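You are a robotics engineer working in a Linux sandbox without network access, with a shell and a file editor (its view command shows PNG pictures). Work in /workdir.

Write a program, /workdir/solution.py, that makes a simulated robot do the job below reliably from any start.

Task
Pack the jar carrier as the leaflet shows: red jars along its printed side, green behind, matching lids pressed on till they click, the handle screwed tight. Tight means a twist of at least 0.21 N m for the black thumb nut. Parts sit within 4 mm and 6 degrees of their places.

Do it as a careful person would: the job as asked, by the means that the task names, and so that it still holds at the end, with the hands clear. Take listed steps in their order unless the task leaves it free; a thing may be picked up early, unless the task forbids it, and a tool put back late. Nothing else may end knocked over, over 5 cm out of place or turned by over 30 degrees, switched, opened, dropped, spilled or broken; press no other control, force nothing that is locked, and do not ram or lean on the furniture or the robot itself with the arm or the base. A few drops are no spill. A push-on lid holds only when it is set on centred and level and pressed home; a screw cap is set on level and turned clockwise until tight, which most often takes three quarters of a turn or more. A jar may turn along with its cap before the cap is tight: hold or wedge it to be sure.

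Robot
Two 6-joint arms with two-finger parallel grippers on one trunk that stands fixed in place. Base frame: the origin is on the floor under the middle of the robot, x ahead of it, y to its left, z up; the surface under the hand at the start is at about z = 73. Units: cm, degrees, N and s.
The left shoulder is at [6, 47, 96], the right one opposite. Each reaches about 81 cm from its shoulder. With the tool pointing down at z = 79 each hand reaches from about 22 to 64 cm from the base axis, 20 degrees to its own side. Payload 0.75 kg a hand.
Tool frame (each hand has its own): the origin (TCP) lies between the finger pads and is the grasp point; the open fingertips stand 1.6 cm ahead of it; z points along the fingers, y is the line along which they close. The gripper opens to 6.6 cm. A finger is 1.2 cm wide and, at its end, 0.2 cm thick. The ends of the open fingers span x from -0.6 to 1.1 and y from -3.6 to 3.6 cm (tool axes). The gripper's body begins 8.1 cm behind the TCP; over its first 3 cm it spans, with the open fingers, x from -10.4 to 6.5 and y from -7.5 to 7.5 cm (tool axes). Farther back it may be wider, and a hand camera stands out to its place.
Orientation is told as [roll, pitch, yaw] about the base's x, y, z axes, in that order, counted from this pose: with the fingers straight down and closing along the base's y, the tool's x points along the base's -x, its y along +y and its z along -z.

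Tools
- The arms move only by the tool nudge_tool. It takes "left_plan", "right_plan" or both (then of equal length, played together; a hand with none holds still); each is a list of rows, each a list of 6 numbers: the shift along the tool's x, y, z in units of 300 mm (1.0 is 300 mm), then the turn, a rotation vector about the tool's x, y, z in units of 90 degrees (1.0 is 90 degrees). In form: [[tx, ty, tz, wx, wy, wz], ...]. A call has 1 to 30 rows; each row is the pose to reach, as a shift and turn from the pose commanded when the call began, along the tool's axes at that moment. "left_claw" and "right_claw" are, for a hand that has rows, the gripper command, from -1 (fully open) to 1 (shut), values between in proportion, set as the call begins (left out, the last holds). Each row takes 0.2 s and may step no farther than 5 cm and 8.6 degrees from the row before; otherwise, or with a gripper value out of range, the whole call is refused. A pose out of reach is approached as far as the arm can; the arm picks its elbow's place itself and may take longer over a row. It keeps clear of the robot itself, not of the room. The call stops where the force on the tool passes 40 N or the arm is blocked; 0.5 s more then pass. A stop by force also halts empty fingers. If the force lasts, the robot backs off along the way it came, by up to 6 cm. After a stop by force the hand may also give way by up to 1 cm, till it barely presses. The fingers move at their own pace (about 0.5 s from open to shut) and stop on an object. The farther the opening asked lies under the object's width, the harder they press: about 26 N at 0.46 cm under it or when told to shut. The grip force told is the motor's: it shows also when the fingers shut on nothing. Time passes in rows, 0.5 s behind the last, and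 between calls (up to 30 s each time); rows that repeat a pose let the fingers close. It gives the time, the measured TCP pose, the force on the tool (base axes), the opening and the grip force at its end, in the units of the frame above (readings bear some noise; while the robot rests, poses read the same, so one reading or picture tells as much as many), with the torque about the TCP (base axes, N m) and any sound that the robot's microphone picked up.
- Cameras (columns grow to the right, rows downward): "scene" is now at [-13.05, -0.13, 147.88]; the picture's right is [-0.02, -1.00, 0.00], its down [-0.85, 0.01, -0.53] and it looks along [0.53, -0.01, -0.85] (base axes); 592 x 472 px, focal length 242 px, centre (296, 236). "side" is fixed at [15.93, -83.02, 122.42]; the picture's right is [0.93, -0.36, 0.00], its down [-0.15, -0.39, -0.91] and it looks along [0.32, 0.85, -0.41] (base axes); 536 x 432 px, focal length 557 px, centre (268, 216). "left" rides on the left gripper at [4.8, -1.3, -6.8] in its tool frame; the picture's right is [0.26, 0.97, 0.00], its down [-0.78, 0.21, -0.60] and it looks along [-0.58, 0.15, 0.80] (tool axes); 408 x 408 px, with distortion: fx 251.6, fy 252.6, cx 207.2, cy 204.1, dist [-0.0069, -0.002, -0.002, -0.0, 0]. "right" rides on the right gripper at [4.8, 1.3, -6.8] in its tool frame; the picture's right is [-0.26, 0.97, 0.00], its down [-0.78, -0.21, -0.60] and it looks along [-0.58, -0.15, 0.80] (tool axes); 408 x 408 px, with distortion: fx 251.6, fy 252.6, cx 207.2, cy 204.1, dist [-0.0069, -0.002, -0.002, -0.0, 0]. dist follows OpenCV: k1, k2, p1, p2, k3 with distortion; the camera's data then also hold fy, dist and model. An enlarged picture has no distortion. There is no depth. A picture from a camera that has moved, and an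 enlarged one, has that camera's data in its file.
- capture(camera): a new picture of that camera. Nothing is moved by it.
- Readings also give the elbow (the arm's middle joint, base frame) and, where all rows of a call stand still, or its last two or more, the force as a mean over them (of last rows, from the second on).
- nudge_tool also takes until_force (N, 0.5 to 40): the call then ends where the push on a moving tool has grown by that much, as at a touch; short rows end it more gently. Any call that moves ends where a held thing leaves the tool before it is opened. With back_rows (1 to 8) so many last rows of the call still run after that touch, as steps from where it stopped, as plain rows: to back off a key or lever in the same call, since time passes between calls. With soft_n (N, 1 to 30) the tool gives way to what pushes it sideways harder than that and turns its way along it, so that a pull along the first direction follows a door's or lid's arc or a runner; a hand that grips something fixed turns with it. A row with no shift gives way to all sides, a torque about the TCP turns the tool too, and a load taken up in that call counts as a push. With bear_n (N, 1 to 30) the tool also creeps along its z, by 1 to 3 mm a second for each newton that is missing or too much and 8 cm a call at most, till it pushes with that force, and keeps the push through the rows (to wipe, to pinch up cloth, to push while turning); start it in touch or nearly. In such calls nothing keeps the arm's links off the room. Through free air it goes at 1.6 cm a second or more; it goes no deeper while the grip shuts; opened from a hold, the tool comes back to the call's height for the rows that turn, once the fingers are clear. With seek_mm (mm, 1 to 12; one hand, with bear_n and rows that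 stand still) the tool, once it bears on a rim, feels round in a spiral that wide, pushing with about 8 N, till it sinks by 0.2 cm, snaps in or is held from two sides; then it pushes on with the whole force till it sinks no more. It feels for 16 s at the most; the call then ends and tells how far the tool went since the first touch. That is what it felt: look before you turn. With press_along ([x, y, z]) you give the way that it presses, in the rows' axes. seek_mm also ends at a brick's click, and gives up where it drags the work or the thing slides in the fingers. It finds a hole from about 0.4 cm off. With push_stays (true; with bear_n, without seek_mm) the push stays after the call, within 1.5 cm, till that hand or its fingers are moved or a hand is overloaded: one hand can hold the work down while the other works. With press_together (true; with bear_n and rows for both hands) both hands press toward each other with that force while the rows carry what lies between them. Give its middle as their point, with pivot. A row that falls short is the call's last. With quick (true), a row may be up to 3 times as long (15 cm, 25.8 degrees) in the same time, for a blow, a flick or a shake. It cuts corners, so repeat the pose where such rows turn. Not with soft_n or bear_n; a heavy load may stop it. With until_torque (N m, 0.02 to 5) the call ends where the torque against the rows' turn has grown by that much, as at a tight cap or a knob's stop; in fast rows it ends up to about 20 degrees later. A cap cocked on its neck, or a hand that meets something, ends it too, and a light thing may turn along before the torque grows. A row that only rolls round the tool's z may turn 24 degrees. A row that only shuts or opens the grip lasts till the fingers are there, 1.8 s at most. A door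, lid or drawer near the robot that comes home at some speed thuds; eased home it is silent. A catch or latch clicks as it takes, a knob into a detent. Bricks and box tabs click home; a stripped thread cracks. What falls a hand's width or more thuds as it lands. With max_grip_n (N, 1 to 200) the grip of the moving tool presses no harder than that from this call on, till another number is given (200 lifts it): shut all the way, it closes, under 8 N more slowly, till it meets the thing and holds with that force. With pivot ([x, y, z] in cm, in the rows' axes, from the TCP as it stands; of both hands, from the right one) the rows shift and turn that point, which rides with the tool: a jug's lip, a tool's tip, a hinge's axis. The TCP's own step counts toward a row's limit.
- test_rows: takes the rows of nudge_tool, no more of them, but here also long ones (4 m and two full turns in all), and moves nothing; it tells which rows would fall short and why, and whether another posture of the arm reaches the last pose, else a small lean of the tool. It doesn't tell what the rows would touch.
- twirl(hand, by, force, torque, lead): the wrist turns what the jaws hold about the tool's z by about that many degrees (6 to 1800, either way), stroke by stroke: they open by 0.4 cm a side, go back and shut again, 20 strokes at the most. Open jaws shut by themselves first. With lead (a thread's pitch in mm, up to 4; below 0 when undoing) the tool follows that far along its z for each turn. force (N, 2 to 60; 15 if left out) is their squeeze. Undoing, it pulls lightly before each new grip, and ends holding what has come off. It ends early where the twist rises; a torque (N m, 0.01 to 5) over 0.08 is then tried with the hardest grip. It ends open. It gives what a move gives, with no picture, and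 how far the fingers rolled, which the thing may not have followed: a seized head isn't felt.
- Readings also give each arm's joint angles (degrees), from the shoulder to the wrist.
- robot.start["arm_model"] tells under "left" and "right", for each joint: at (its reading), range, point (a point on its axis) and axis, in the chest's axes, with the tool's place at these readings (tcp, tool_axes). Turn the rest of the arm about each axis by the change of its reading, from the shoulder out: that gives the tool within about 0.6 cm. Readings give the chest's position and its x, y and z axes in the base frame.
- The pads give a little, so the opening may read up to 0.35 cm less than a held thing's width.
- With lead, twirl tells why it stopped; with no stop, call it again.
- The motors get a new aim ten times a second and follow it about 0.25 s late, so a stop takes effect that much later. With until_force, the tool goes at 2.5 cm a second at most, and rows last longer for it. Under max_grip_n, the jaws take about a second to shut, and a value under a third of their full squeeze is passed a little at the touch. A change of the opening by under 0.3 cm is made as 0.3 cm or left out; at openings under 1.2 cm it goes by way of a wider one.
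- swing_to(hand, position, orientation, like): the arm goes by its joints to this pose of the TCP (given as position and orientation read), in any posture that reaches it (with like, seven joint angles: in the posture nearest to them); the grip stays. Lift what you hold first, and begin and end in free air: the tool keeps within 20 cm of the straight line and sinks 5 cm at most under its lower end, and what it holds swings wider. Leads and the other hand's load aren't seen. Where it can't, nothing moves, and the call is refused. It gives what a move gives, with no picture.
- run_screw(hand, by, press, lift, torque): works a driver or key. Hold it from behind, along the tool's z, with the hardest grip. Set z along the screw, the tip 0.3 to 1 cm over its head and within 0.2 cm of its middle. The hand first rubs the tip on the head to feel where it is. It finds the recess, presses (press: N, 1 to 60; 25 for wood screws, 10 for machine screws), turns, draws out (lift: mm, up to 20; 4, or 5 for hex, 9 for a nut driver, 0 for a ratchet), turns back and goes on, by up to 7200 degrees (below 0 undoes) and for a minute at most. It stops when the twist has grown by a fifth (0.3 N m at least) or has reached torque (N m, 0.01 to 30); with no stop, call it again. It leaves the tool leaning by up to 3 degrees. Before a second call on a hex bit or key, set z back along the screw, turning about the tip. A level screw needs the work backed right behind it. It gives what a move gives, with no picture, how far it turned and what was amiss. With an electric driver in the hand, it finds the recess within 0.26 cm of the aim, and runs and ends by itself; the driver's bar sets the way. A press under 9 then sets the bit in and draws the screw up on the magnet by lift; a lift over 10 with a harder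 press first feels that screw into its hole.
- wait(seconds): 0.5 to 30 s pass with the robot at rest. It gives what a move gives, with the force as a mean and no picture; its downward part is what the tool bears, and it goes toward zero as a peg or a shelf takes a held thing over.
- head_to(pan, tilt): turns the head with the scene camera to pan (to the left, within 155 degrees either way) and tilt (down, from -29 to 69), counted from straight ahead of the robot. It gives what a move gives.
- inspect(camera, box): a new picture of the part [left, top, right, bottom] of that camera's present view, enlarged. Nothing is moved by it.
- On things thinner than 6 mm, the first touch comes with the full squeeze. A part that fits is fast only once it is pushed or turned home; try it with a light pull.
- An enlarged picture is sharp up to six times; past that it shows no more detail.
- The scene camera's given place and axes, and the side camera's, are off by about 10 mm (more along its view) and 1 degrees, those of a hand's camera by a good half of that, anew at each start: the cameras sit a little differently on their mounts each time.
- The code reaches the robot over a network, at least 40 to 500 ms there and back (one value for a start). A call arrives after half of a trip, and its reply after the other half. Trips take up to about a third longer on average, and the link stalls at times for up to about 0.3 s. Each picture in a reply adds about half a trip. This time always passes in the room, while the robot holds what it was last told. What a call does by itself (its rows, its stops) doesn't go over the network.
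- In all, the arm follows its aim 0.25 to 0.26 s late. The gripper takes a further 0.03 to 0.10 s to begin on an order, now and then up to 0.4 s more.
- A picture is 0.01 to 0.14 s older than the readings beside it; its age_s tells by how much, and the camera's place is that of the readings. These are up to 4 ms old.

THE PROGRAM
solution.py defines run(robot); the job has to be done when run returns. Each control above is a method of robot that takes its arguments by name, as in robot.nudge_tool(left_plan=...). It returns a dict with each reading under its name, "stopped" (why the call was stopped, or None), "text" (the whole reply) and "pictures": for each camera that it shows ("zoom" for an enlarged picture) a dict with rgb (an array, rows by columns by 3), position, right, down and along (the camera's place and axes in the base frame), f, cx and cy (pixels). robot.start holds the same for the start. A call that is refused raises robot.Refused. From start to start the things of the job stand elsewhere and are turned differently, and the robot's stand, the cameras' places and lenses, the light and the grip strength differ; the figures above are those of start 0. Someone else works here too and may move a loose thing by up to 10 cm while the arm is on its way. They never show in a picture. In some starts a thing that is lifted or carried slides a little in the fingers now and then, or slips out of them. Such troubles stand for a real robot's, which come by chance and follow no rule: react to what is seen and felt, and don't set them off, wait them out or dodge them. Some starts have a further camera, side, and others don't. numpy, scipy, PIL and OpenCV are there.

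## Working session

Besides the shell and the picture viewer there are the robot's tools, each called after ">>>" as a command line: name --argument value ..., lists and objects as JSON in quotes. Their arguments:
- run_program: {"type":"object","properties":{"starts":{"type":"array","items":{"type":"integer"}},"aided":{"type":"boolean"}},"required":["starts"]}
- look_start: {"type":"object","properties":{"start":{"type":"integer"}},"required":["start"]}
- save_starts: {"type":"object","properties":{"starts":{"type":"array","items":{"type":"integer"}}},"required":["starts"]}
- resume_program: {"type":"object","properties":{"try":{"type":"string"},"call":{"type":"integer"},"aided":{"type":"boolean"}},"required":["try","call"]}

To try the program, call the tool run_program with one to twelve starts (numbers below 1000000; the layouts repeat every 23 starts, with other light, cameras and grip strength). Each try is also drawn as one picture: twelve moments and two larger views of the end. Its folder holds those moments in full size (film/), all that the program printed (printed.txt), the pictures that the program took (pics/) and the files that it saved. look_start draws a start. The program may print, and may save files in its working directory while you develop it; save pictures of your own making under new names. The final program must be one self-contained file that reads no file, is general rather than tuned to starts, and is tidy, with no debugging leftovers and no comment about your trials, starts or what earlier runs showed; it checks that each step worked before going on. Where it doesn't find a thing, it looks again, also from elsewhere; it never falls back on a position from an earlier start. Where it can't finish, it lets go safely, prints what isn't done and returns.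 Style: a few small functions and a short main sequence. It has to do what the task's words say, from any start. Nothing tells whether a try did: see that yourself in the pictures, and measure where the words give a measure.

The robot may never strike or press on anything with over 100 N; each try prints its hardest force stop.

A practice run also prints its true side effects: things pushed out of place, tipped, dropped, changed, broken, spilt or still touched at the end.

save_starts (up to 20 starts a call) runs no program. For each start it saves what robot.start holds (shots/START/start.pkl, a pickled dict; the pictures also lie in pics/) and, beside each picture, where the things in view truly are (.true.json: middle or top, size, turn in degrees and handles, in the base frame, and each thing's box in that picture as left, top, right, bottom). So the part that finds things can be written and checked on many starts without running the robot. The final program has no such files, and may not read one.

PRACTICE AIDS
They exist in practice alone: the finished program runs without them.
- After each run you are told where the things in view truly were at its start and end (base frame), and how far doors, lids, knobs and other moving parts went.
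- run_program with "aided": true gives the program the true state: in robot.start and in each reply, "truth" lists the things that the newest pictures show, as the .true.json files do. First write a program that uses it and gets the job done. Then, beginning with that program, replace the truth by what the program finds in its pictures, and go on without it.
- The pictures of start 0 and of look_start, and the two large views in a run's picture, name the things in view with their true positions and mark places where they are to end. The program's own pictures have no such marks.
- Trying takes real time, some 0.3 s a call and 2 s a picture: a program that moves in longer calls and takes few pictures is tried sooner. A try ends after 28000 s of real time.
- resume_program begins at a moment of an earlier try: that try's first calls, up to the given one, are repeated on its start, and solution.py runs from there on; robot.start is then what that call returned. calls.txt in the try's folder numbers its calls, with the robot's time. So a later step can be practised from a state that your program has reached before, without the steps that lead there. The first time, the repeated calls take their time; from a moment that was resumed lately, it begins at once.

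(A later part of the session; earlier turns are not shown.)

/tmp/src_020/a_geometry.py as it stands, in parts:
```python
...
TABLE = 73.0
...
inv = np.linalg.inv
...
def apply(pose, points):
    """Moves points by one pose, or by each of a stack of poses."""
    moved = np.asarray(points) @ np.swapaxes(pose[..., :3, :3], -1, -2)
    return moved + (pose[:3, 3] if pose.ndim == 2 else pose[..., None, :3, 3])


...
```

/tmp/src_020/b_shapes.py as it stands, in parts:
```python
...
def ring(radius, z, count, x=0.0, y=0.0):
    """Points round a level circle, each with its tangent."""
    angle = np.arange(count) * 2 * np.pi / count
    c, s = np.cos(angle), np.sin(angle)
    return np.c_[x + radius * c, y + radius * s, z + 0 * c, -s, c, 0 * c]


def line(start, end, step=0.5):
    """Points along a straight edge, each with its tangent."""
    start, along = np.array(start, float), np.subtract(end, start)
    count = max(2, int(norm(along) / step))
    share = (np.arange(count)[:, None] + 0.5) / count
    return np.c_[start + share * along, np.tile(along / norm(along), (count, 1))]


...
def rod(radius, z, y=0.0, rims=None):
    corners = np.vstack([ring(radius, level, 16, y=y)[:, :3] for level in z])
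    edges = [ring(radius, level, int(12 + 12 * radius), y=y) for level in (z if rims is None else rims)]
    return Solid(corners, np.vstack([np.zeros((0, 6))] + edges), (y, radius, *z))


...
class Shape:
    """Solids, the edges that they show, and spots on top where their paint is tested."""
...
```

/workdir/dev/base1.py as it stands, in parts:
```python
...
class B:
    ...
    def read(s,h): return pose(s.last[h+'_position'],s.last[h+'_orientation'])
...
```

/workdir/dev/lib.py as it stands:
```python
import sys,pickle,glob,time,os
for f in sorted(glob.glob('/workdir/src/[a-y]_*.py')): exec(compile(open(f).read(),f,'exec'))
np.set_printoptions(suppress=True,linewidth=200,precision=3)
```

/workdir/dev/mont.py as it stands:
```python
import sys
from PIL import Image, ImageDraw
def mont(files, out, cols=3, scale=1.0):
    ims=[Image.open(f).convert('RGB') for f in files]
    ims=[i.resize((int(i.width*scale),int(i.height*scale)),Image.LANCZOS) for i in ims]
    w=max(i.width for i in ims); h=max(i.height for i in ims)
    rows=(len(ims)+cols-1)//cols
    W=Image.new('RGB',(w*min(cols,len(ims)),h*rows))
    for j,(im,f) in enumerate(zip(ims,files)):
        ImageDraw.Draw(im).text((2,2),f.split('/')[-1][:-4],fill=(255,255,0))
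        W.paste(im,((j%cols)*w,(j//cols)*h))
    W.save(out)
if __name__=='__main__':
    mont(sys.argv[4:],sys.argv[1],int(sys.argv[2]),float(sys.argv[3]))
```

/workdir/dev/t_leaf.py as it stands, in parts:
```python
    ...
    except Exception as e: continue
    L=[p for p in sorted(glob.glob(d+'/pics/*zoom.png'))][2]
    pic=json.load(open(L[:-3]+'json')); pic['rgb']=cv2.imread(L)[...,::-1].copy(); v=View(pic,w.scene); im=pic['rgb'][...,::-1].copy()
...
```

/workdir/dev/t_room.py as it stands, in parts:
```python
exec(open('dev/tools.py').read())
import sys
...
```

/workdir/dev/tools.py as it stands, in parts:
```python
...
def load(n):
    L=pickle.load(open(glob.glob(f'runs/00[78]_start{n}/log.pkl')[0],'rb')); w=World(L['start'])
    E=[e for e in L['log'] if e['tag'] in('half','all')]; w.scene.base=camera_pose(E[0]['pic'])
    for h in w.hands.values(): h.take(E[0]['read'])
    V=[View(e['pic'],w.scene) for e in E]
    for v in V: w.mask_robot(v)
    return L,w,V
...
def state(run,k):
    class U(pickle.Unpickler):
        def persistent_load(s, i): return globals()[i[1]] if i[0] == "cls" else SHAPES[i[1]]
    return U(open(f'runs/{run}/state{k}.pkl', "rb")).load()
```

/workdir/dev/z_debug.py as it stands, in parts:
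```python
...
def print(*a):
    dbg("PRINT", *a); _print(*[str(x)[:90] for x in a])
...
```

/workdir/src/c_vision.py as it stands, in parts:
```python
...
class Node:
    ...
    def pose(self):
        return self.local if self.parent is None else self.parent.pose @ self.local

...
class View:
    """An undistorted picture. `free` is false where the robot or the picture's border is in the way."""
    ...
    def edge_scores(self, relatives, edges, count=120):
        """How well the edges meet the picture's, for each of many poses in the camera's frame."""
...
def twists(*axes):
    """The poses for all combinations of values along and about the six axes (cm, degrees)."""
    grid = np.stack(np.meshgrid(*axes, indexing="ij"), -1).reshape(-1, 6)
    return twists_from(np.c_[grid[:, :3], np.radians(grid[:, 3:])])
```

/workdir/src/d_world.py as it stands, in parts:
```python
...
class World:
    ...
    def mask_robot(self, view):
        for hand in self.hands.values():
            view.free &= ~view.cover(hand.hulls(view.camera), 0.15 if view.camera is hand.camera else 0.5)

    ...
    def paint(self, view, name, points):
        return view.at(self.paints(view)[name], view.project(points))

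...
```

View /tmp/m.png

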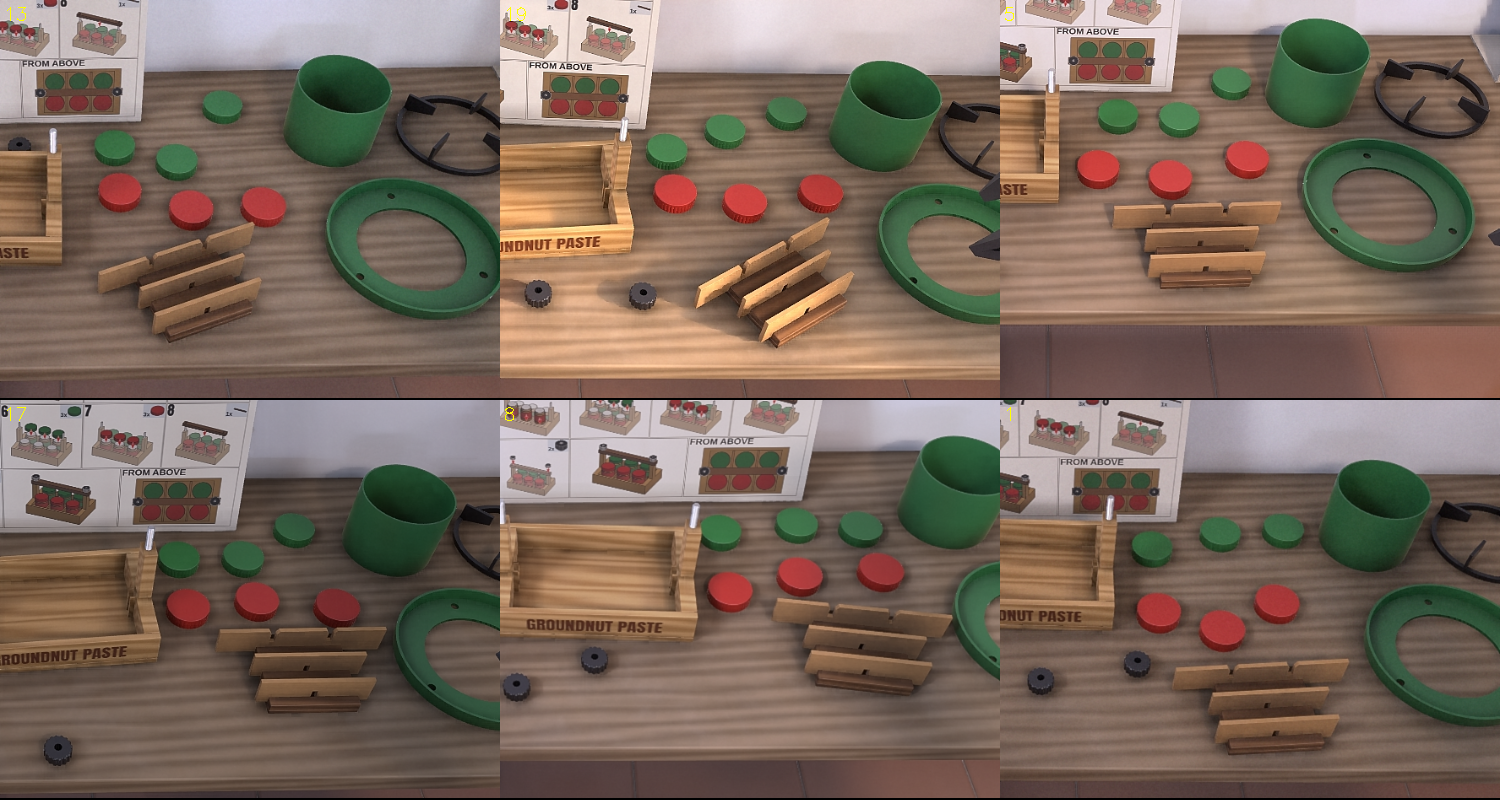

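```bash
cd /workdir; export OMP_NUM_THREADS=1 OPENBLAS_NUM_THREADS=1; cat > /tmp/t1.py <<'E'
exec(open('dev/tools.py').read())
for n in (13,19,5,17,8,1,6,11):
    d=f'runs/021_start{n}'; w=state(d[5:],0)['world']
    L=[p for p in sorted(glob.glob(d+'/pics/*zoom.png'))][1]
    pic=json.load(open(L[:-3]+'json')); pic['rgb']=cv2.imread(L)[...,::-1].copy(); v=View(pic,w.scene); w.mask_robot(v)
    best=[]
    G=twists(np.arange(55,75,.25),np.arange(-60,-25,.25),TABLE,0,0,0)
    g=w.paint(v,'green',apply(G,np.array([(-5,y,z) for y in(-3,0,3) for z in(1,3,6)])))
    G=G[g.mean(1)>0.8]
    for R in np.arange(5.5,7.6,.25):
        for H in np.arange(7,14,.5):
            sh=Shape([rod(R,(0,H))],'green',[(0,0,0)]) if 0 else None
            eye=v.camera.pose[:3,3]-G[len(G)//2,:3,3]; a=np.arctan2(eye[1],eye[0])
            bot=ring(R,0,60); bot=bot[bot[:,:2]@eye[:2]>0]
            E=np.vstack([ring(R,H,60),bot]+[line((R*np.cos(a+s),R*np.sin(a+s),0),(R*np.cos(a+s),R*np.sin(a+s),H),.7) for s in(-1.48,1.48)])
            sc=v.edge_scores(inv(v.camera.pose)@G,E); best.append((sc.max(),R,H,*G[sc.argmax(),:2,3]))
    print(n,np.array(sorted(best)[-3:]).round(2).tolist())
E
python3 /tmp/t1.py
```

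```text
13 [[0.25, 5.75, 7.0, 68.5, -37.0], [0.26, 5.5, 9.0, 66.0, -35.75], [0.29, 5.5, 9.5, 65.75, -35.75]]
19 [[0.24, 5.75, 7.0, 67.5, -47.75], [0.27, 5.5, 9.0, 65.25, -46.5], [0.27, 5.5, 9.5, 65.0, -46.25]]
5 [[0.26, 5.75, 7.0, 73.25, -38.25], [0.27, 5.5, 9.0, 70.75, -37.25], [0.29, 5.5, 9.5, 70.25, -37.0]]
17 [[0.25, 5.75, 7.0, 68.0, -47.75], [0.27, 5.5, 9.0, 65.5, -46.25], [0.29, 5.5, 9.5, 65.25, -46.0]]
8 [[0.17, 5.75, 7.0, 68.0, -53.0], [0.21, 5.5, 9.5, 65.25, -51.0], [0.23, 5.5, 9.0, 65.5, -51.25]]
1 [[0.24, 5.75, 7.0, 68.0, -43.5], [0.28, 5.5, 9.5, 65.25, -42.0], [0.28, 5.5, 9.0, 65.5, -42.25]]
6 [[0.23, 5.75, 7.0, 68.25, -47.75], [0.26, 5.5, 9.5, 65.25, -46.0], [0.27, 5.5, 9.0, 65.75, -46.25]]
11 [[0.22, 5.75, 7.0, 68.5, -36.75], [0.25, 5.5, 9.0, 66.25, -35.75], [0.27, 5.5, 9.5, 65.75, -35.5]]
```

```bash
cd /workdir; export OMP_NUM_THREADS=1 OPENBLAS_NUM_THREADS=1; sed -i 's/np.arange(5.5,7.6,.25)/np.arange(5.1,5.75,.1)/; s/np.arange(7,14,.5)/np.arange(8.6,10.6,.2)/; s/np.arange(55,75,.25),np.arange(-60,-25,.25)/np.arange(62,73,.125),np.arange(-53,-33,.125)/; s/(13,19,5,17,8,1,6,11)/(13,19,5,17)/' /tmp/t1.py; python3 /tmp/t1.py; grep -n "met something\|PICK green lid" runs/021_start13/log.txt runs/021_start19/log.txt | head -20
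```

```text
13 [[0.29, 5.6, 9.0, 66.12, -35.88], [0.29, 5.5, 9.2, 65.88, -35.75], [0.3, 5.5, 9.4, 65.75, -35.75]]
19 [[0.29, 5.6, 9.2, 65.12, -46.38], [0.29, 5.5, 9.2, 65.12, -46.38], [0.3, 5.5, 9.4, 65.0, -46.25]]
5 [[0.3, 5.6, 9.2, 70.62, -37.12], [0.31, 5.5, 9.2, 70.5, -37.0], [0.31, 5.5, 9.4, 70.38, -37.0]]
17 [[0.29, 5.6, 9.2, 65.5, -46.25], [0.3, 5.5, 9.4, 65.38, -46.12], [0.3, 5.5, 9.2, 65.5, -46.25]]
runs/021_start13/log.txt:405: 316  538.7 PICK green lid right at [ 60.97 -14.97] cost 4.9 lean 15 tcp [-0.11  0.    1.96]
runs/021_start13/log.txt:443: 346  580.5 PICK green lid right at [ 71.36 -22.17] cost 10.7 lean 38 tcp [-0.5  0.   1.9]
runs/021_start13/log.txt:466: 365  608.2 PICK green lid right at [ 71.34 -22.19] cost 10.9 lean 38 tcp [-0.5  0.   1.9]
runs/021_start13/log.txt:483: 380  633.2 PRINT Looking again: the hand met something
runs/021_start13/log.txt:490: 384  636.6 PICK green lid right at [ 71.31 -22.2 ] cost 10.6 lean 38 tcp [-0.5  0.   1.9]
runs/021_start13/log.txt:526: 412  680.9 PICK green lid right at [63.57 -7.21] cost 9.6 lean 38 tcp [-0.5  0.   1.9]
runs/021_start19/log.txt:407: 313  547.8 PICK green lid right at [ 66.03 -26.96] cost 4.1 lean 15 tcp [-0.11  0.    1.96]
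runs/021_start19/log.txt:438: 336  581.9 PICK green lid right at [ 62.26 -18.72] cost 4.0 lean 33 tcp [-0.42  0.    1.93]
runs/021_start19/log.txt:486: 376  636.9 PICK green lid right at [ 69.58 -35.99] cost 6.6 lean 27 tcp [-0.32  0.    1.96]
runs/021_start19/log.txt:503: 390  660.3 PICK green lid right at [ 69.56 -35.98] cost 6.0 lean 27 tcp [-0.32  0.    1.96]
```

```bash
cd /workdir; grep -h "out of reach" runs/02[01]_start*/log.txt | grep TEXT | cut -c1-420 | awk 'NR%3==1' | head -14; grep -h "TEXT" runs/021_start*/log.txt | sed 's/^.*TEXT//; s/[-0-9.]\+/N/g' | cut -c1-150 | sort | uniq -c | sort -rn | head -24
```

```text
 350  691.5    TEXT nudge_tool right hand out of reach, approached as far as the arm can: row 5 (row 5: joint 2 at its end (1 is at the shoulder); short by 0.5 cm and 0.0 degrees)
 364  640.4    TEXT nudge_tool right hand out of reach, approached as far as the arm can: row 1 (row 1: the arm can't take that pose from this posture; short by 0.0 cm and 4.0 degrees)
 384  684.6    TEXT nudge_tool right hand out of reach, approached as far as the arm can: row 9 (row 9: joint 4, 6 at its end (1 is at the shoulder); short by 0.3 cm and 1.0 degrees) | stops so far: 1, the hardest at 40 N
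 275  519.3    TEXT nudge_tool left hand out of reach, approached as far as the arm can: row 1 (row 1: the arm can't take that pose from this posture; short by 0.6 cm and 4.0 degrees)
 483  816.7    TEXT nudge_tool right hand out of reach, approached as far as the arm can: row 9 (row 9: the arm can't take that pose from this posture; short by 0.9 cm and 1.0 degrees)
 501  844.6    TEXT nudge_tool right hand out of reach, approached as far as the arm can: row 9 (row 9: the arm can't take that pose from this posture; short by 0.7 cm and 1.0 degrees)
 256  457.2    TEXT nudge_tool left hand out of reach, approached as far as the arm can: row 8 (row 8: joint 4 at its end (1 is at the shoulder); short by 3.5 cm and 6.0 degrees)
 274  479.9    TEXT nudge_tool left hand out of reach, approached as far as the arm can: row 8 (row 8: joint 4 at its end (1 is at the shoulder); short by 3.6 cm and 6.0 degrees)
     45  nudge_tool heard: snap
      7  nudge_tool stopped in row N (left hand): the torque grew by the amount asked; the commanded pose is now the measured one
      7  nudge_tool right hand out of reach, approached as far as the arm can: row N (row N: the arm can't take that pose from this posture; short by N cm and
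      7  nudge_tool left hand out of reach, approached as far as the arm can: row N (row N: joint N at its end (N is at the shoulder); short by N cm and N deg
      6  nudge_tool stopped in row N (right hand): the torque grew by the amount asked; the commanded pose is now the measured one
      2  nudge_tool left hand out of reach, approached as far as the arm can: row N (row N: the arm can't take that pose from this posture; short by N cm and 
      1  nudge_tool stopped in row N (left hand): the held thing left the tool; the commanded pose is now the measured one
      1  nudge_tool heard: thud | stopped in row N (left hand): the held thing left the tool; the commanded pose is now the measured one
```

```bash
cd /workdir; grep -h "out of reach" runs/0*/log.txt | grep TEXT | sed 's/^.*the arm can: //' | cut -c1-160 | grep -v "^row [0-9]* (" | head -8; grep -h "out of reach" runs/0*/log.txt | grep -c TEXT;  grep -B3 -A3 "joint 6 at its end" runs/021_start1/log.txt | cut -c1-260 | head -20; cat runs/021_start17/printed.txt | head -30
```

```text
23
 240  462.7  move l [1, 12] to [41.52 26.28 80.51] lean 43 err [0.33 0.08 0.  ] 1.4 dq [  1.24   0.17  -0.67   6.04  -0.7  354.2 ] F [2.3, -0.4, -2.6] w 4.9
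 241  462.7   look#112 scene mean 0.92 n6 green jar 0.96 d[-0.14 -0.01 -0.14] tilt 1.6 
 242  462.7   look#113 left mean 0.85 n3  
 243  465.7    TEXT nudge_tool left hand out of reach, approached as far as the arm can: row 4 (row 4: joint 6 at its end (1 is at the shoulder); short by 0.5 cm and 1.0 degrees)
 243  465.7 PRINT Looking again: a pose was out of reach
 243  465.7 CLEAR_HANDS
 243  465.7 PUT_BACK
Looking again: the nut is not where it was
Looking again: no loose green jar is to be seen
Looking again: no loose green jar is to be seen
Looking again: no loose green jar is to be seen
Looking again: no loose green jar is to be seen
Looking again: no loose green jar is to be seen
Looking again: no loose green jar is to be seen
Looking again: no loose green jar is to be seen
Giving up: the green jar could not be packed
Not done: green jar, red jar, red jar, red jar, green lid, green lid, green lid, red lid, 
calls 398 sim 735.4 real 1299
```

```bash
cd /workdir; grep -n "STEP\|PRINT\|INSPECT\|TRUE short\|TRUE long" runs/021_start16/log.txt | cut -c1-200 | sed -n 10,50p
```

```text
268: 221  416.8 STEP 4 green jar
301: 247  461.5 STEP 5 green jar
327: 266  494.9 STEP 6 red jar
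354: 286  534.6 STEP 7 red jar
408: 328  606.5 STEP 8 red jar
434: 347  641.9    TRUE long divider [-0.11 -0.09  2.6 ] yaw 0.0 tilt 0 [73.8, 77.4]
435: 347  641.9    TRUE short divider [-0.01  3.22  2.6 ] yaw -90.0 tilt 0 [73.8, 77.4]
436: 347  641.9    TRUE short divider [-0.02 -3.42  2.6 ] yaw -90.0 tilt 0 [73.8, 77.4]
447: 349  647.3 INSPECT [] [0.43 0.17 0.26 0.2  0.3  0.25 0.29 0.12 0.32  inf  inf  inf  inf  inf  inf  inf  inf  inf]
448: 349  647.3 STEP 9 green lid
485: 378  694.7 STEP 10 green lid
525: 410  748.9 STEP 11 green lid
566: 444  806.2 STEP 12 red lid
601: 472  853.9 STEP 13 red lid
649: 509  919.8 STEP 14 red lid
690: 543  977.4    TRUE long divider [ 0.09 -0.11  2.6 ] yaw 0.0 tilt 0 [73.8, 77.4]
691: 543  977.4    TRUE short divider [-0.01  3.22  2.6 ] yaw -90.0 tilt 0 [73.8, 77.4]
692: 543  977.4    TRUE short divider [ 0.08 -3.44  2.6 ] yaw -81.0 tilt 0 [73.8, 77.4]
708: 545  982.3 INSPECT [] [0.22 0.12 0.31 0.2  0.23 0.41 0.27 0.27 0.32 0.23 0.23 0.34 0.26 0.26 0.3   inf  inf  inf]
709: 545  982.3 STEP 15  handle
743: 570 1022.4 INSPECT [] [0.24 0.16 0.33 0.17 0.22 0.4  0.3  0.25 0.35 0.19 0.22 0.32 0.26 0.28 0.33 0.2   inf  inf]
744: 570 1022.4 STEP 16  nut
833: 647 1190.8 STEP 17  nut
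940: 744 1397.8    TRUE long divider [-0.01 -0.1   2.6 ] yaw 0.0 tilt 0 [73.8, 77.4]
941: 744 1397.8    TRUE short divider [-0.02  3.21  2.6 ] yaw -91.0 tilt 0 [73.8, 77.4]
942: 744 1397.8    TRUE short divider [ 0.   -3.41  2.6 ] yaw -82.0 tilt 0 [73.8, 77.4]
959: 747 1405.3 INSPECT [] [0.26 0.3  0.42 0.24 0.2  0.49 0.29 0.2  0.41 0.26 0.18 0.42 0.23 0.25 0.34 0.23 0.08 0.09]
961: 747 1405.3 PRINT The carrier is packed.
962: 747 1405.3 PRINT calls 747 sim 1405.3 real 2286
```

```bash
cd /workdir; sed -n '466,485p;580,601p' runs/021_start16/log.txt | cut -c1-215; grep -n "RELEASE" -A2 runs/021_start16/log.txt | grep "move\|grip" | sed -n 19,36p | cut -c1-200
```

```text
 364  675.4  move r [1, 4] to [45.87 -6.95 82.99] lean 27 err [-0.04 -0.12 -0.27] 0.4 dq [-0.07  0.16  0.23  0.08 -0.07 -0.15] F [-1.6, -1.2, 0.8] w 5.08
 365  675.4   look#174 right mean 0.85 n7 green lid 0.94 d[0.   0.   0.01] tilt 0.7; green jar 0.82 d[ 0.03  0.02 -0.02] 
 366  678.1  move r [2, 2] to [45.89 -6.93 82.98] lean 26 err [-0.04 -0.04 -0.11] 0.3 dq [-0.08 -0.14  0.42  0.26 -0.29 -0.  ] F [0.5, 0.4, 1.2] w 5.08
 367  678.1   look#175 right mean 0.89 n7 green lid 0.94 d[-0.    0.    0.01] tilt 0.3; green jar 0.92 d[ 0.   -0.01 -0.01] 
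 368  680.6  move r [4] to [45.89 -6.94 81.88] lean 26 err [ 0.03 -0.04  0.02] 0.3 dq [-0.08 -0.32  0.55  0.08 -0.42  0.17] F [-0.6, 1.3, 1.3] w 5.08
 369  682.2  press r 5 err [-0.01  0.01  0.06] 0.3 dq [ 0.07  0.19 -0.43 -0.16  0.44  0.03] F [-6.1, -6.6, 6.9] T [-0.07, 0.04, -0.01] w 5.08
 370  684.2  press r 16 err [-0.05 -0.02  0.06] 0.2 dq [-0.01 -0.05 -0.04  0.13  0.21  0.09] F [-1.1, -3.1, 11.3] T [-0.09, -0.11, 0.06] w 5.08
 371  685.8  press r 21 err [-0.04 -0.01  0.05] 0.4 dq [-0.02 -0.16  0.18  0.16 -0.02 -0.34] F [-0.9, -1.1, 17.8] T [-0.14, -0.09, -0.03] w 5.08
 372  687.4    TEXT nudge_tool heard: snap
 372  687.4  press r 26 err [-0.01 -0.02 -0.03] 0.3 dq [-0.06  0.03 -0.06  0.19  0.07 -0.21] F [-1.2, -2.7, 31.2] T [-0.31, 0.32, 0.0] w 5.08
 373  690.6  press r 1.0 err [ 0.07  0.06 -0.  ] 0.3 dq [ 0.02  0.61 -1.14 -0.13  0.71 -0.09] F [-0.5, -0.7, 2.6] T [-0.03, 0.08, 0.04] w 5.08
 373  690.6 CENTRE [ 3.3  -6.6   6.55]
 374  690.6   look#176 right mean 0.85 n8 green lid 0.96 d[ 0.01 -0.   -0.  ] tilt 0.2 LOW green jar:0.49
 374  690.6 RELEASE green jar
 375  692.9  grip r (6.08,) w 6.09 f 0.1 F [-2.0, -3.6, 1.1]
 376  694.7  move r [4] to [45.93 -6.87 84.07] lean 26 err [ 0.07 -0.03 -0.16] 0.4 dq [-0.05  0.72 -1.07 -0.08  0.69 -0.24] F [0.4, -0.3, -2.2] w 6.09
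 377  694.7   look#177 scene mean 0.85 n12 green lid 0.95 d[ 0.01 -0.03  0.01] 
 378  694.7   look#178 right mean 0.89 n10  
 378  694.7    FAULTS [0.42 0.17 0.26 0.25 0.34 0.26 0.22 0.13 0.32 0.25]
 378  694.7 STEP 10 green lid
 457  828.9  grip r (0,) w 5.08 f 30.0 F [-3.6, -2.6, 0.8]
 457  828.9 BRING red jar [0.   0.   5.75]
 459  837.1  move r [8, 16, 4] to [39.92 -8.45 85.28] lean 0 err [-0.11  0.27  0.15] 0.4 dq [ 0.22 -0.04 -0.22  0.19 -0.02  0.  ] F [0.9, 0.5, 1.9] w 5.08
 460  837.1   look#214 scene mean 0.88 n15 red lid 0.97 d[-0.03  0.09  0.01] tilt 0.5; red jar 0.87 d[-0.03  0.    0.  ] 
 461  837.1   look#215 right mean 0.85 n9  
 461  837.1 FIT_LID red jar [0.   0.   5.75]
 462  841.2  move r [1, 4] to [39.87 -8.44 83.26] lean 1 err [-0.03  0.16 -0.09] 0.3 dq [ 0.09  0.12 -0.03  0.12 -0.31 -0.19] F [0.6, 0.8, 1.6] w 5.08
 463  841.2   look#216 right mean 0.89 n8 red lid 0.88 d[-0.02  0.01  0.03] tilt 1.4; red jar 0.82 d[ 0.02  0.01 -0.02] 
 464  843.7  move r [4] to [39.85 -8.41 82.14] lean 2 err [ 0.07 -0.04  0.05] 0.5 dq [-0.19  0.14 -0.38  0.29  0.47 -0.01] F [0.7, -0.4, 1.3] w 5.08
 465  845.3  press r 5 err [ 0.08 -0.03  0.13] 0.4 dq [-0.07 -0.11 -0.07 -0.05  0.11  0.33] F [-1.0, -1.1, 9.3] T [0.14, 0.07, 0.03] w 5.08
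 466  847.3    TEXT nudge_tool heard: snap
 466  847.3  press r 16 err [ 0.07 -0.03  0.02] 0.2 dq [-0.05  0.04 -0.12 -0.08  0.1   0.17] F [-1.0, -1.0, 19.8] T [0.12, 0.03, 0.0] w 5.08
 467  849.7  press r 1.0 err [ 0.01  0.01 -0.01] 0.1 dq [-0.01 -0.03  0.07  0.03 -0.14 -0.12] F [1.9, 2.0, 8.5] T [0.03, 0.09, 0.07] w 5.08
 467  849.7 CENTRE [-3.3  -6.6   6.55]
 468  849.7   look#217 right mean 0.81 n8 red lid 0.84 d[-0.04  0.02  0.02] tilt 1.7 
 468  849.7 RELEASE red jar
 469  852.1  grip r (6.08,) w 6.09 f 0.1 F [0.6, -0.7, 0.9]
 470  853.9  move r [4] to [39.89 -8.56 84.09] lean 2 err [ 0.03 -0.05 -0.03] 0.3 dq [-0.04  0.21 -0.34 -0.05  0.45 -0.1 ] F [-0.4, 0.6, -2.3] w 6.09
 471  853.9   look#218 scene mean 0.86 n15 red lid 0.88 d[ 0.04 -0.04  0.01] 
 472  853.9   look#219 right mean 0.85 n8  
 472  853.9    FAULTS [0.4  0.16 0.3  0.18 0.2  0.46 0.18 0.11 0.38 0.2  0.21 0.44 0.2 ]
 472  853.9 STEP 13 red lid
376- 303  568.1  grip l (5.89,) w 5.9 f 0.1 F [1.1, -1.5, 0.8]
377- 304  570.1  move l [5] to [39.11 -2.11 83.7 ] lean 8 err [-0.07  0.11 -0.33] 0.1 dq [-0.02 -0.03  0.7   0.09 -0.54 -0.1 ] F [0.8, -0.7, -1.7] w 5.9
403- 325  604.4  grip l (5.87,) w 5.88 f 0.0 F [0.6, 0.3, 1.6]
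404- 326  606.5  move l [5] to [38.86 -1.83 83.71] lean 8 err [-0.08  0.05 -0.28] 0.4 dq [-0.07  0.03  0.48  0.1  -0.41  0.29] F [0.6, -0.4, -1.8] w 5.88
429- 344  639.6  grip l (5.89,) w 5.88 f 0.1 F [0.9, -0.8, 2.1]
430- 345  641.9  move l [6] to [37.51  5.25 83.71] lean 33 err [ 0.    0.2  -0.36] 0.6 dq [ 0.05  0.35  0.11  0.14  0.14 -0.1 ] F [-0.4, 1.3, -2.2] w 5.88
480- 375  692.9  grip r (6.08,) w 6.09 f 0.1 F [-2.0, -3.6, 1.1]
481- 376  694.7  move r [4] to [45.93 -6.87 84.07] lean 26 err [ 0.07 -0.03 -0.16] 0.4 dq [-0.05  0.72 -1.07 -0.08  0.69 -0.24] F [0.4, -0.3, -2.2] w 6.09
520- 407  747.0  grip r (6.14,) w 6.13 f 0.1 F [-2.0, -2.8, -0.3]
521- 408  748.9  move r [4] to [45.25 -1.3  84.13] lean 25 err [ 0.1   0.01 -0.32] 0.4 dq [-0.04  0.62 -0.64 -0.17  0.39  0.03] F [-0.8, -0.2, -2.3] w 6.13
561- 441  804.4  grip r (6.14,) w 6.13 f 0.0 F [1.3, 1.4, 0.7]
562- 442  806.2  move r [4] to [44.53  5.08 84.1 ] lean 36 err [-0.07 -0.12 -0.25] 0.4 dq [-0.05  0.1   0.22  0.06  0.09 -0.13] F [-0.3, 0.3, -2.2] w 6.13
596- 469  852.1  grip r (6.08,) w 6.09 f 0.1 F [0.6, -0.7, 0.9]
597- 470  853.9  move r [4] to [39.89 -8.56 84.09] lean 2 err [ 0.03 -0.05 -0.03] 0.3 dq [-0.04  0.21 -0.34 -0.05  0.45 -0.1 ] F [-0.4, 0.6, -2.3] w 6.09
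627- 492  895.7  grip r (6.04,) w 6.05 f 0.2 F [0.5, -0.4, 0.7]
628- 493  897.5  move r [4] to [39.03 -1.65 84.12] lean 1 err [-0.09 -0.18 -0.56] 0.5 dq [-0.04  0.29  0.55  0.02 -0.35 -0.04] F [-0.8, 1.2, -4.2] w 6.03
644- 506  918.0  grip r (6.08,) w 6.09 f 0.0 F [-1.4, -2.1, -0.1]
645- 507  919.8  move r [4] to [38.96 -1.69 84.13] lean 0 err [ 0.01  0.01 -0.08] 0.2 dq [-0.    0.16 -0.17  0.01  0.09  0.12] F [0.4, 0.5, -1.2] w 6.09
```

```bash
cd /workdir; sed -n '620,648p' runs/021_start16/log.txt | cut -c1-215; ls runs/021_start16/o2[23]*.jpg | tr '\n' ' '
```

```text
 488  889.0  press r 5 err [-0.   -0.04  0.07] 0.0 dq [-0.03 -0.12  0.11  0.04  0.02 -0.07] F [-2.0, -2.0, 10.7] T [-0.1, 0.13, 0.04] w 5.04
 489  891.1    TEXT nudge_tool heard: snap
 489  891.1  press r 16 err [ 0.01  0.02 -0.02] 0.1 dq [ 0.02  0.06 -0.08 -0.05  0.02  0.11] F [-2.6, -2.6, 19.7] T [0.07, 0.25, 0.1] w 5.04
 490  893.5  press r 1.0 err [0.08 0.11 0.02] 0.2 dq [-0.03  0.15 -0.33  0.1  -0.03  0.04] F [-1.0, -0.2, 5.1] T [0.04, 0.13, 0.04] w 5.04
 490  893.5 CENTRE [-3.3   0.    6.55]
 491  893.5   look#227 right mean 0.85 n8 red lid 0.90 d[-0.01 -0.02  0.01] tilt 0.7 
 491  893.5 RELEASE red jar
 492  895.7  grip r (6.04,) w 6.05 f 0.2 F [0.5, -0.4, 0.7]
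 493  897.5  move r [4] to [39.03 -1.65 84.12] lean 1 err [-0.09 -0.18 -0.56] 0.5 dq [-0.04  0.29  0.55  0.02 -0.35 -0.04] F [-0.8, 1.2, -4.2] w 6.03
 494  897.5   look#228 scene mean 0.80 n9 red lid 0.69 d[ 0.36 -0.66  0.01] 
 495  897.5   look#229 right mean 0.56 n11 red lid 0.31 d[ 0.01 -0.   -0.01] LOW red jar:0.34 red jar:0.43 red lid:0.31 green lid:0.43 short divider:0.45 short divider:0.24
 495  897.5 PICK red lid right at [39.19 -2.32] cost 2.5 lean 0 tcp [0.15 0.   1.85]
 496  903.1  move r [1] to [39.28 -2.2  84.63] lean 0 err [0.04 0.05 0.06] 0.4 dq [ 0.05 -0.06 -0.   -0.16 -0.17  0.4 ] F [-0.5, 0.7, -2.0] w 6.59
 497  903.1   look#230 scene mean 0.87 n10 red lid 0.94 d[-0.01 -0.34  0.01] 
 498  903.1   look#231 right mean 0.82 n14  LOW short divider:0.40
 499  907.2  move r [2, 3] to [39.26 -2.54 83.04] lean 0 err [0.16 0.09 0.18] 0.4 dq [-0.02 -0.   -0.36 -0.18  0.02  0.24] F [0.2, 0.9, 0.5] w 6.59
 500  907.2   look#232 right mean 0.76 n11 red lid 0.78 d[-0.03 -0.01 -0.02] LOW short divider:0.36
 501  910.2  move r [1, 3] to [39.26 -2.53 81.5 ] lean 0 err [ 0.01 -0.02  0.02] 0.4 dq [-0.08  0.23 -0.48  0.16  0.53  0.16] F [-0.9, -0.5, 0.7] w 6.59
 502  912.0  grip r (0,) w 5.08 f 30.1 F [1.2, 1.1, 4.2]
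 502  912.0 CENTRE [-3.3   0.    6.55]
 503  912.0   look#233 right mean 0.80 n8 red lid 0.79 d[ 0.03  0.05 -0.01] tilt 0.3 LOW red jar:0.45
 504  915.5  move r [6, 2] to [38.9  -1.64 81.45] lean 0 err [ 0.16 -0.07  0.01] 0.3 dq [-0.17 -0.05  0.09 -0.01 -0.18  0.04] F [2.2, 2.4, 7.4] w 5.08
 505  915.5   look#234 right mean 0.76 n9 red lid 0.86 d[0.   0.   0.01] tilt 0.8 LOW red jar:0.41 short divider:0.27
 505  915.5 RELEASE red jar
 506  918.0  grip r (6.08,) w 6.09 f 0.0 F [-1.4, -2.1, -0.1]
 507  919.8  move r [4] to [38.96 -1.69 84.13] lean 0 err [ 0.01  0.01 -0.08] 0.2 dq [-0.    0.16 -0.17  0.01  0.09  0.12] F [0.4, 0.5, -1.2] w 6.09
 508  919.8   look#235 scene mean 0.81 n10 red lid 0.96 d[0.02 0.01 0.01] LOW short divider:0.42
 509  919.8   look#236 right mean 0.79 n12  LOW short divider:0.28
 509  919.8    FAULTS [0.4  0.14 0.31 0.16 0.19 0.43 0.19 0.24 0.35 0.19 0.2  0.37 0.19 0.27]
runs/021_start16/o220_scene.jpg runs/021_start16/o221_right.jpg runs/021_start16/o222_right.jpg runs/021_start16/o223_right.jpg runs/021_start16/o224_scene.jpg runs/021_start16/o225_right.jpg runs/021_start16/o226_right.jpg runs/021_start16/o227_right.jpg runs/021_start16/o228_scene.jpg runs/021_start16/o229_right.jpg runs/021_start16/o230_scene.jpg runs/021_start16/o231_right.jpg runs/021_start16/o232_right.jpg runs/021_start16/o233_right.jpg runs/021_start16/o234_right.jpg runs/021_start16/o235_scene.jpg runs/021_start16/o236_right.jpg runs/021_start16/o237_scene.jpg runs/021_start16/o238_right.jpg runs/021_start16/o239_right.jpg 
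```

```bash
cd /workdir; python3 dev/mont.py /tmp/m.png 3 0.6 runs/021_start16/o227_right.jpg runs/021_start16/o229_right.jpg runs/021_start16/o236_right.jpg
```

```text
(no output)
```

View /tmp/m.png

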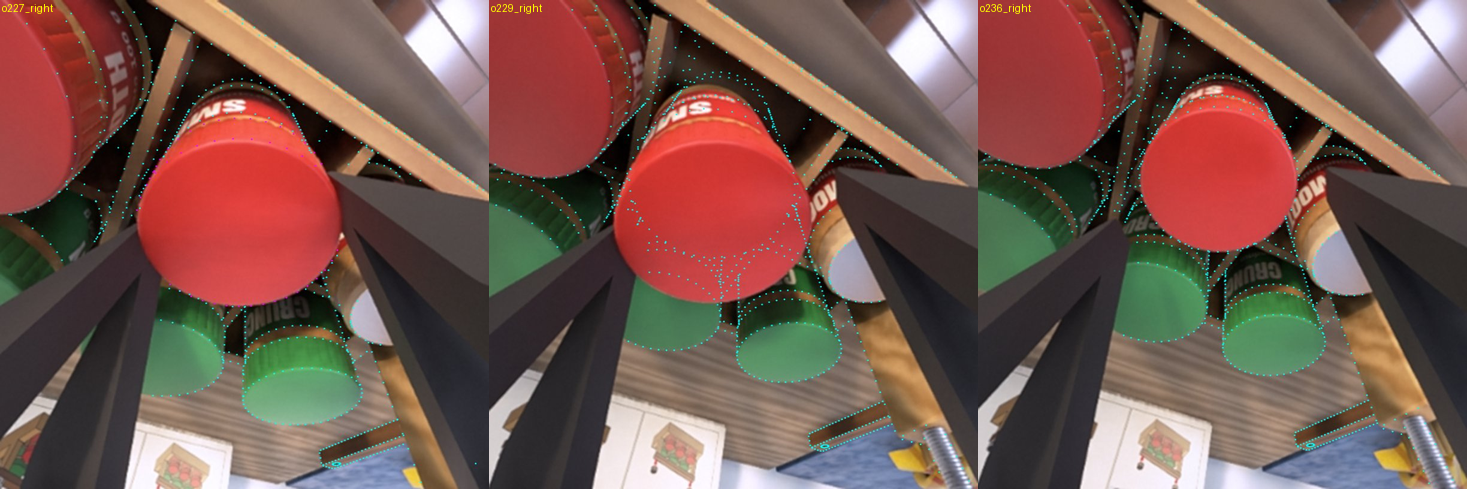

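```bash
cd /workdir; grep -n "STEP\|PRINT\|INSPECT\|TRUE short\|TRUE long\|FAULTS\|PICK" runs/021_start17/log.txt | cut -c1-150 | sed -n 1,32p; for n in 5 6 8 15 11 13 16 18 19 1; do grep -h "TRUE short\|TRUE long" runs/021_start$n/log.txt | tail -3 | sed 's/.*TRUE//; s/tilt.*//; s/divider//' | tr '\n' ' '; echo; done
```

```text
5:   9    6.3 STEP 0  long divider
7:   9    6.3 PICK nut right at [34.48 -1.67] cost 0.0 lean 0 tcp [-0.    0.    2.15]
30:  28   54.2 PICK nut left at [37.75  9.89] cost 0.5 lean 0 tcp [-0.    0.    2.15]
35:  32   65.8 PRINT Looking again: the nut is not where it was
62:  47   95.5 PICK nut left at [38.15  8.66] cost 1.5 lean 0 tcp [-0.    0.    2.15]
103:  84  158.7 PICK long divider right at [ 48.05 -30.22] cost 4.0 lean 0 tcp [ 0.   -1.85  3.4 ]
150: 125  229.2    FAULTS [0.37]
151: 125  229.2 STEP 1  short divider
152: 125  229.2 PICK short divider right at [ 41.06 -30.26] cost 5.1 lean 8 tcp [ 0.   -2.99  3.47]
188: 156  293.0    FAULTS [0.27 0.38]
189: 156  293.0 STEP 2  short divider
190: 156  293.0 PICK short divider right at [ 44.23 -30.24] cost 5.1 lean 8 tcp [ 0.   -2.99  3.47]
223: 183  350.1    TRUE long divider [0.01 0.1  2.6 ] yaw 0.0 tilt 0 [73.8, 77.4]
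224: 183  350.1    TRUE short divider [0.08 3.4  2.6 ] yaw -91.0 tilt 0 [73.8, 77.4]
225: 183  350.1    TRUE short divider [ 0.03 -3.31  2.6 ] yaw -91.0 tilt 0 [73.8, 77.4]
226: 183  350.1    FAULTS [0.23 0.34 0.22]
230: 185  354.6 INSPECT [0] [1.   0.28 0.42  inf  inf  inf  inf  inf  inf  inf  inf  inf  inf  inf  inf  inf  inf  inf]
231: 185  354.6 STEP 0  long divider
232: 185  354.6 PICK long divider left at [40.76 -1.59] cost 4.2 lean 15 tcp [-0.    0.89  3.51]
251: 202  386.2 PICK long divider right at [40.73 -1.91] cost 3.8 lean 15 tcp [-0.    0.89  3.51]
265: 214  412.7 PICK long divider right at [40.59 -1.68] cost 4.3 lean 15 tcp [-0.    0.89  3.51]
278: 225  430.1 PICK long divider left at [40.5  -1.54] cost 4.4 lean 15 tcp [-0.    0.89  3.51]
316: 257  491.3    FAULTS [0.35]
317: 257  491.3 STEP 3 green jar
318: 257  491.3 PICK green jar left at [50.25 23.86] cost 4.1 lean 27 tcp [-0.32  0.    6.11]
347: 281  531.0    FAULTS [0.34 0.22 0.35 0.22]
348: 281  531.0 STEP 4 green jar
349: 281  531.0 PICK green jar left at [71.01 20.49] cost 15.7 lean 43 tcp [-0.57  0.    6.  ]
380: 307  571.1    FAULTS [0.34 0.21 0.35 0.19 0.44]
381: 307  571.1 STEP 5 green jar
382: 307  571.1 PRINT Looking again: no loose green jar is to be seen
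408: 322  598.2 PRINT Looking again: no loose green jar is to be seen
 long  [-0.11 -0.09  2.6 ] yaw 0.0   short  [-0.14  3.11  2.6 ] yaw -90.0   short  [-0.08 -3.5   2.6 ] yaw -89.0  
 long  [0.  0.  2.6] yaw 0.0   short  [ 0.01 -3.32  2.6 ] yaw 90.0   short  [0.01 3.22 2.6 ] yaw 90.0  
 long  [ 0.01 -0.1   2.6 ] yaw 0.0   short  [0.08 3.21 2.6 ] yaw 270.0   short  [ 0.04 -3.41  2.6 ] yaw 270.0  
 long  [-0.  -0.1  2.6] yaw 0.0   short  [-0.05  3.1   2.6 ] yaw 90.0   short  [ 0.04 -3.5   2.6 ] yaw 90.0  
 long  [ 0.01 -0.1   2.6 ] yaw -1.0   short  [0.03 3.21 2.6 ] yaw 89.0   short  [-0.12 -3.51  2.6 ] yaw 271.0  
 long  [0.01 0.1  2.6 ] yaw -1.0   short  [0.04 3.41 2.6 ] yaw -90.0   short  [-0.12 -3.2   2.6 ] yaw -91.0  
 long  [-0.01 -0.1   2.6 ] yaw 0.0   short  [-0.02  3.21  2.6 ] yaw -91.0   short  [ 0.   -3.41  2.6 ] yaw -82.0  
 long  [-0.1   0.01  2.6 ] yaw 1.0   short  [-0.01  3.31  2.6 ] yaw -89.0   short  [ 0.01 -3.31  2.6 ] yaw -89.0  
 long  [0.01 0.1  2.6 ] yaw 180.0   short  [-0.02 -3.21  2.6 ] yaw 90.0   short  [0.04 3.41 2.6 ] yaw 90.0  
 long  [ 0.1  -0.01  2.6 ] yaw 0.0   short  [0.03 3.31 2.6 ] yaw -90.0   short  [ 0.17 -3.32  2.6 ] yaw -90.0  
```

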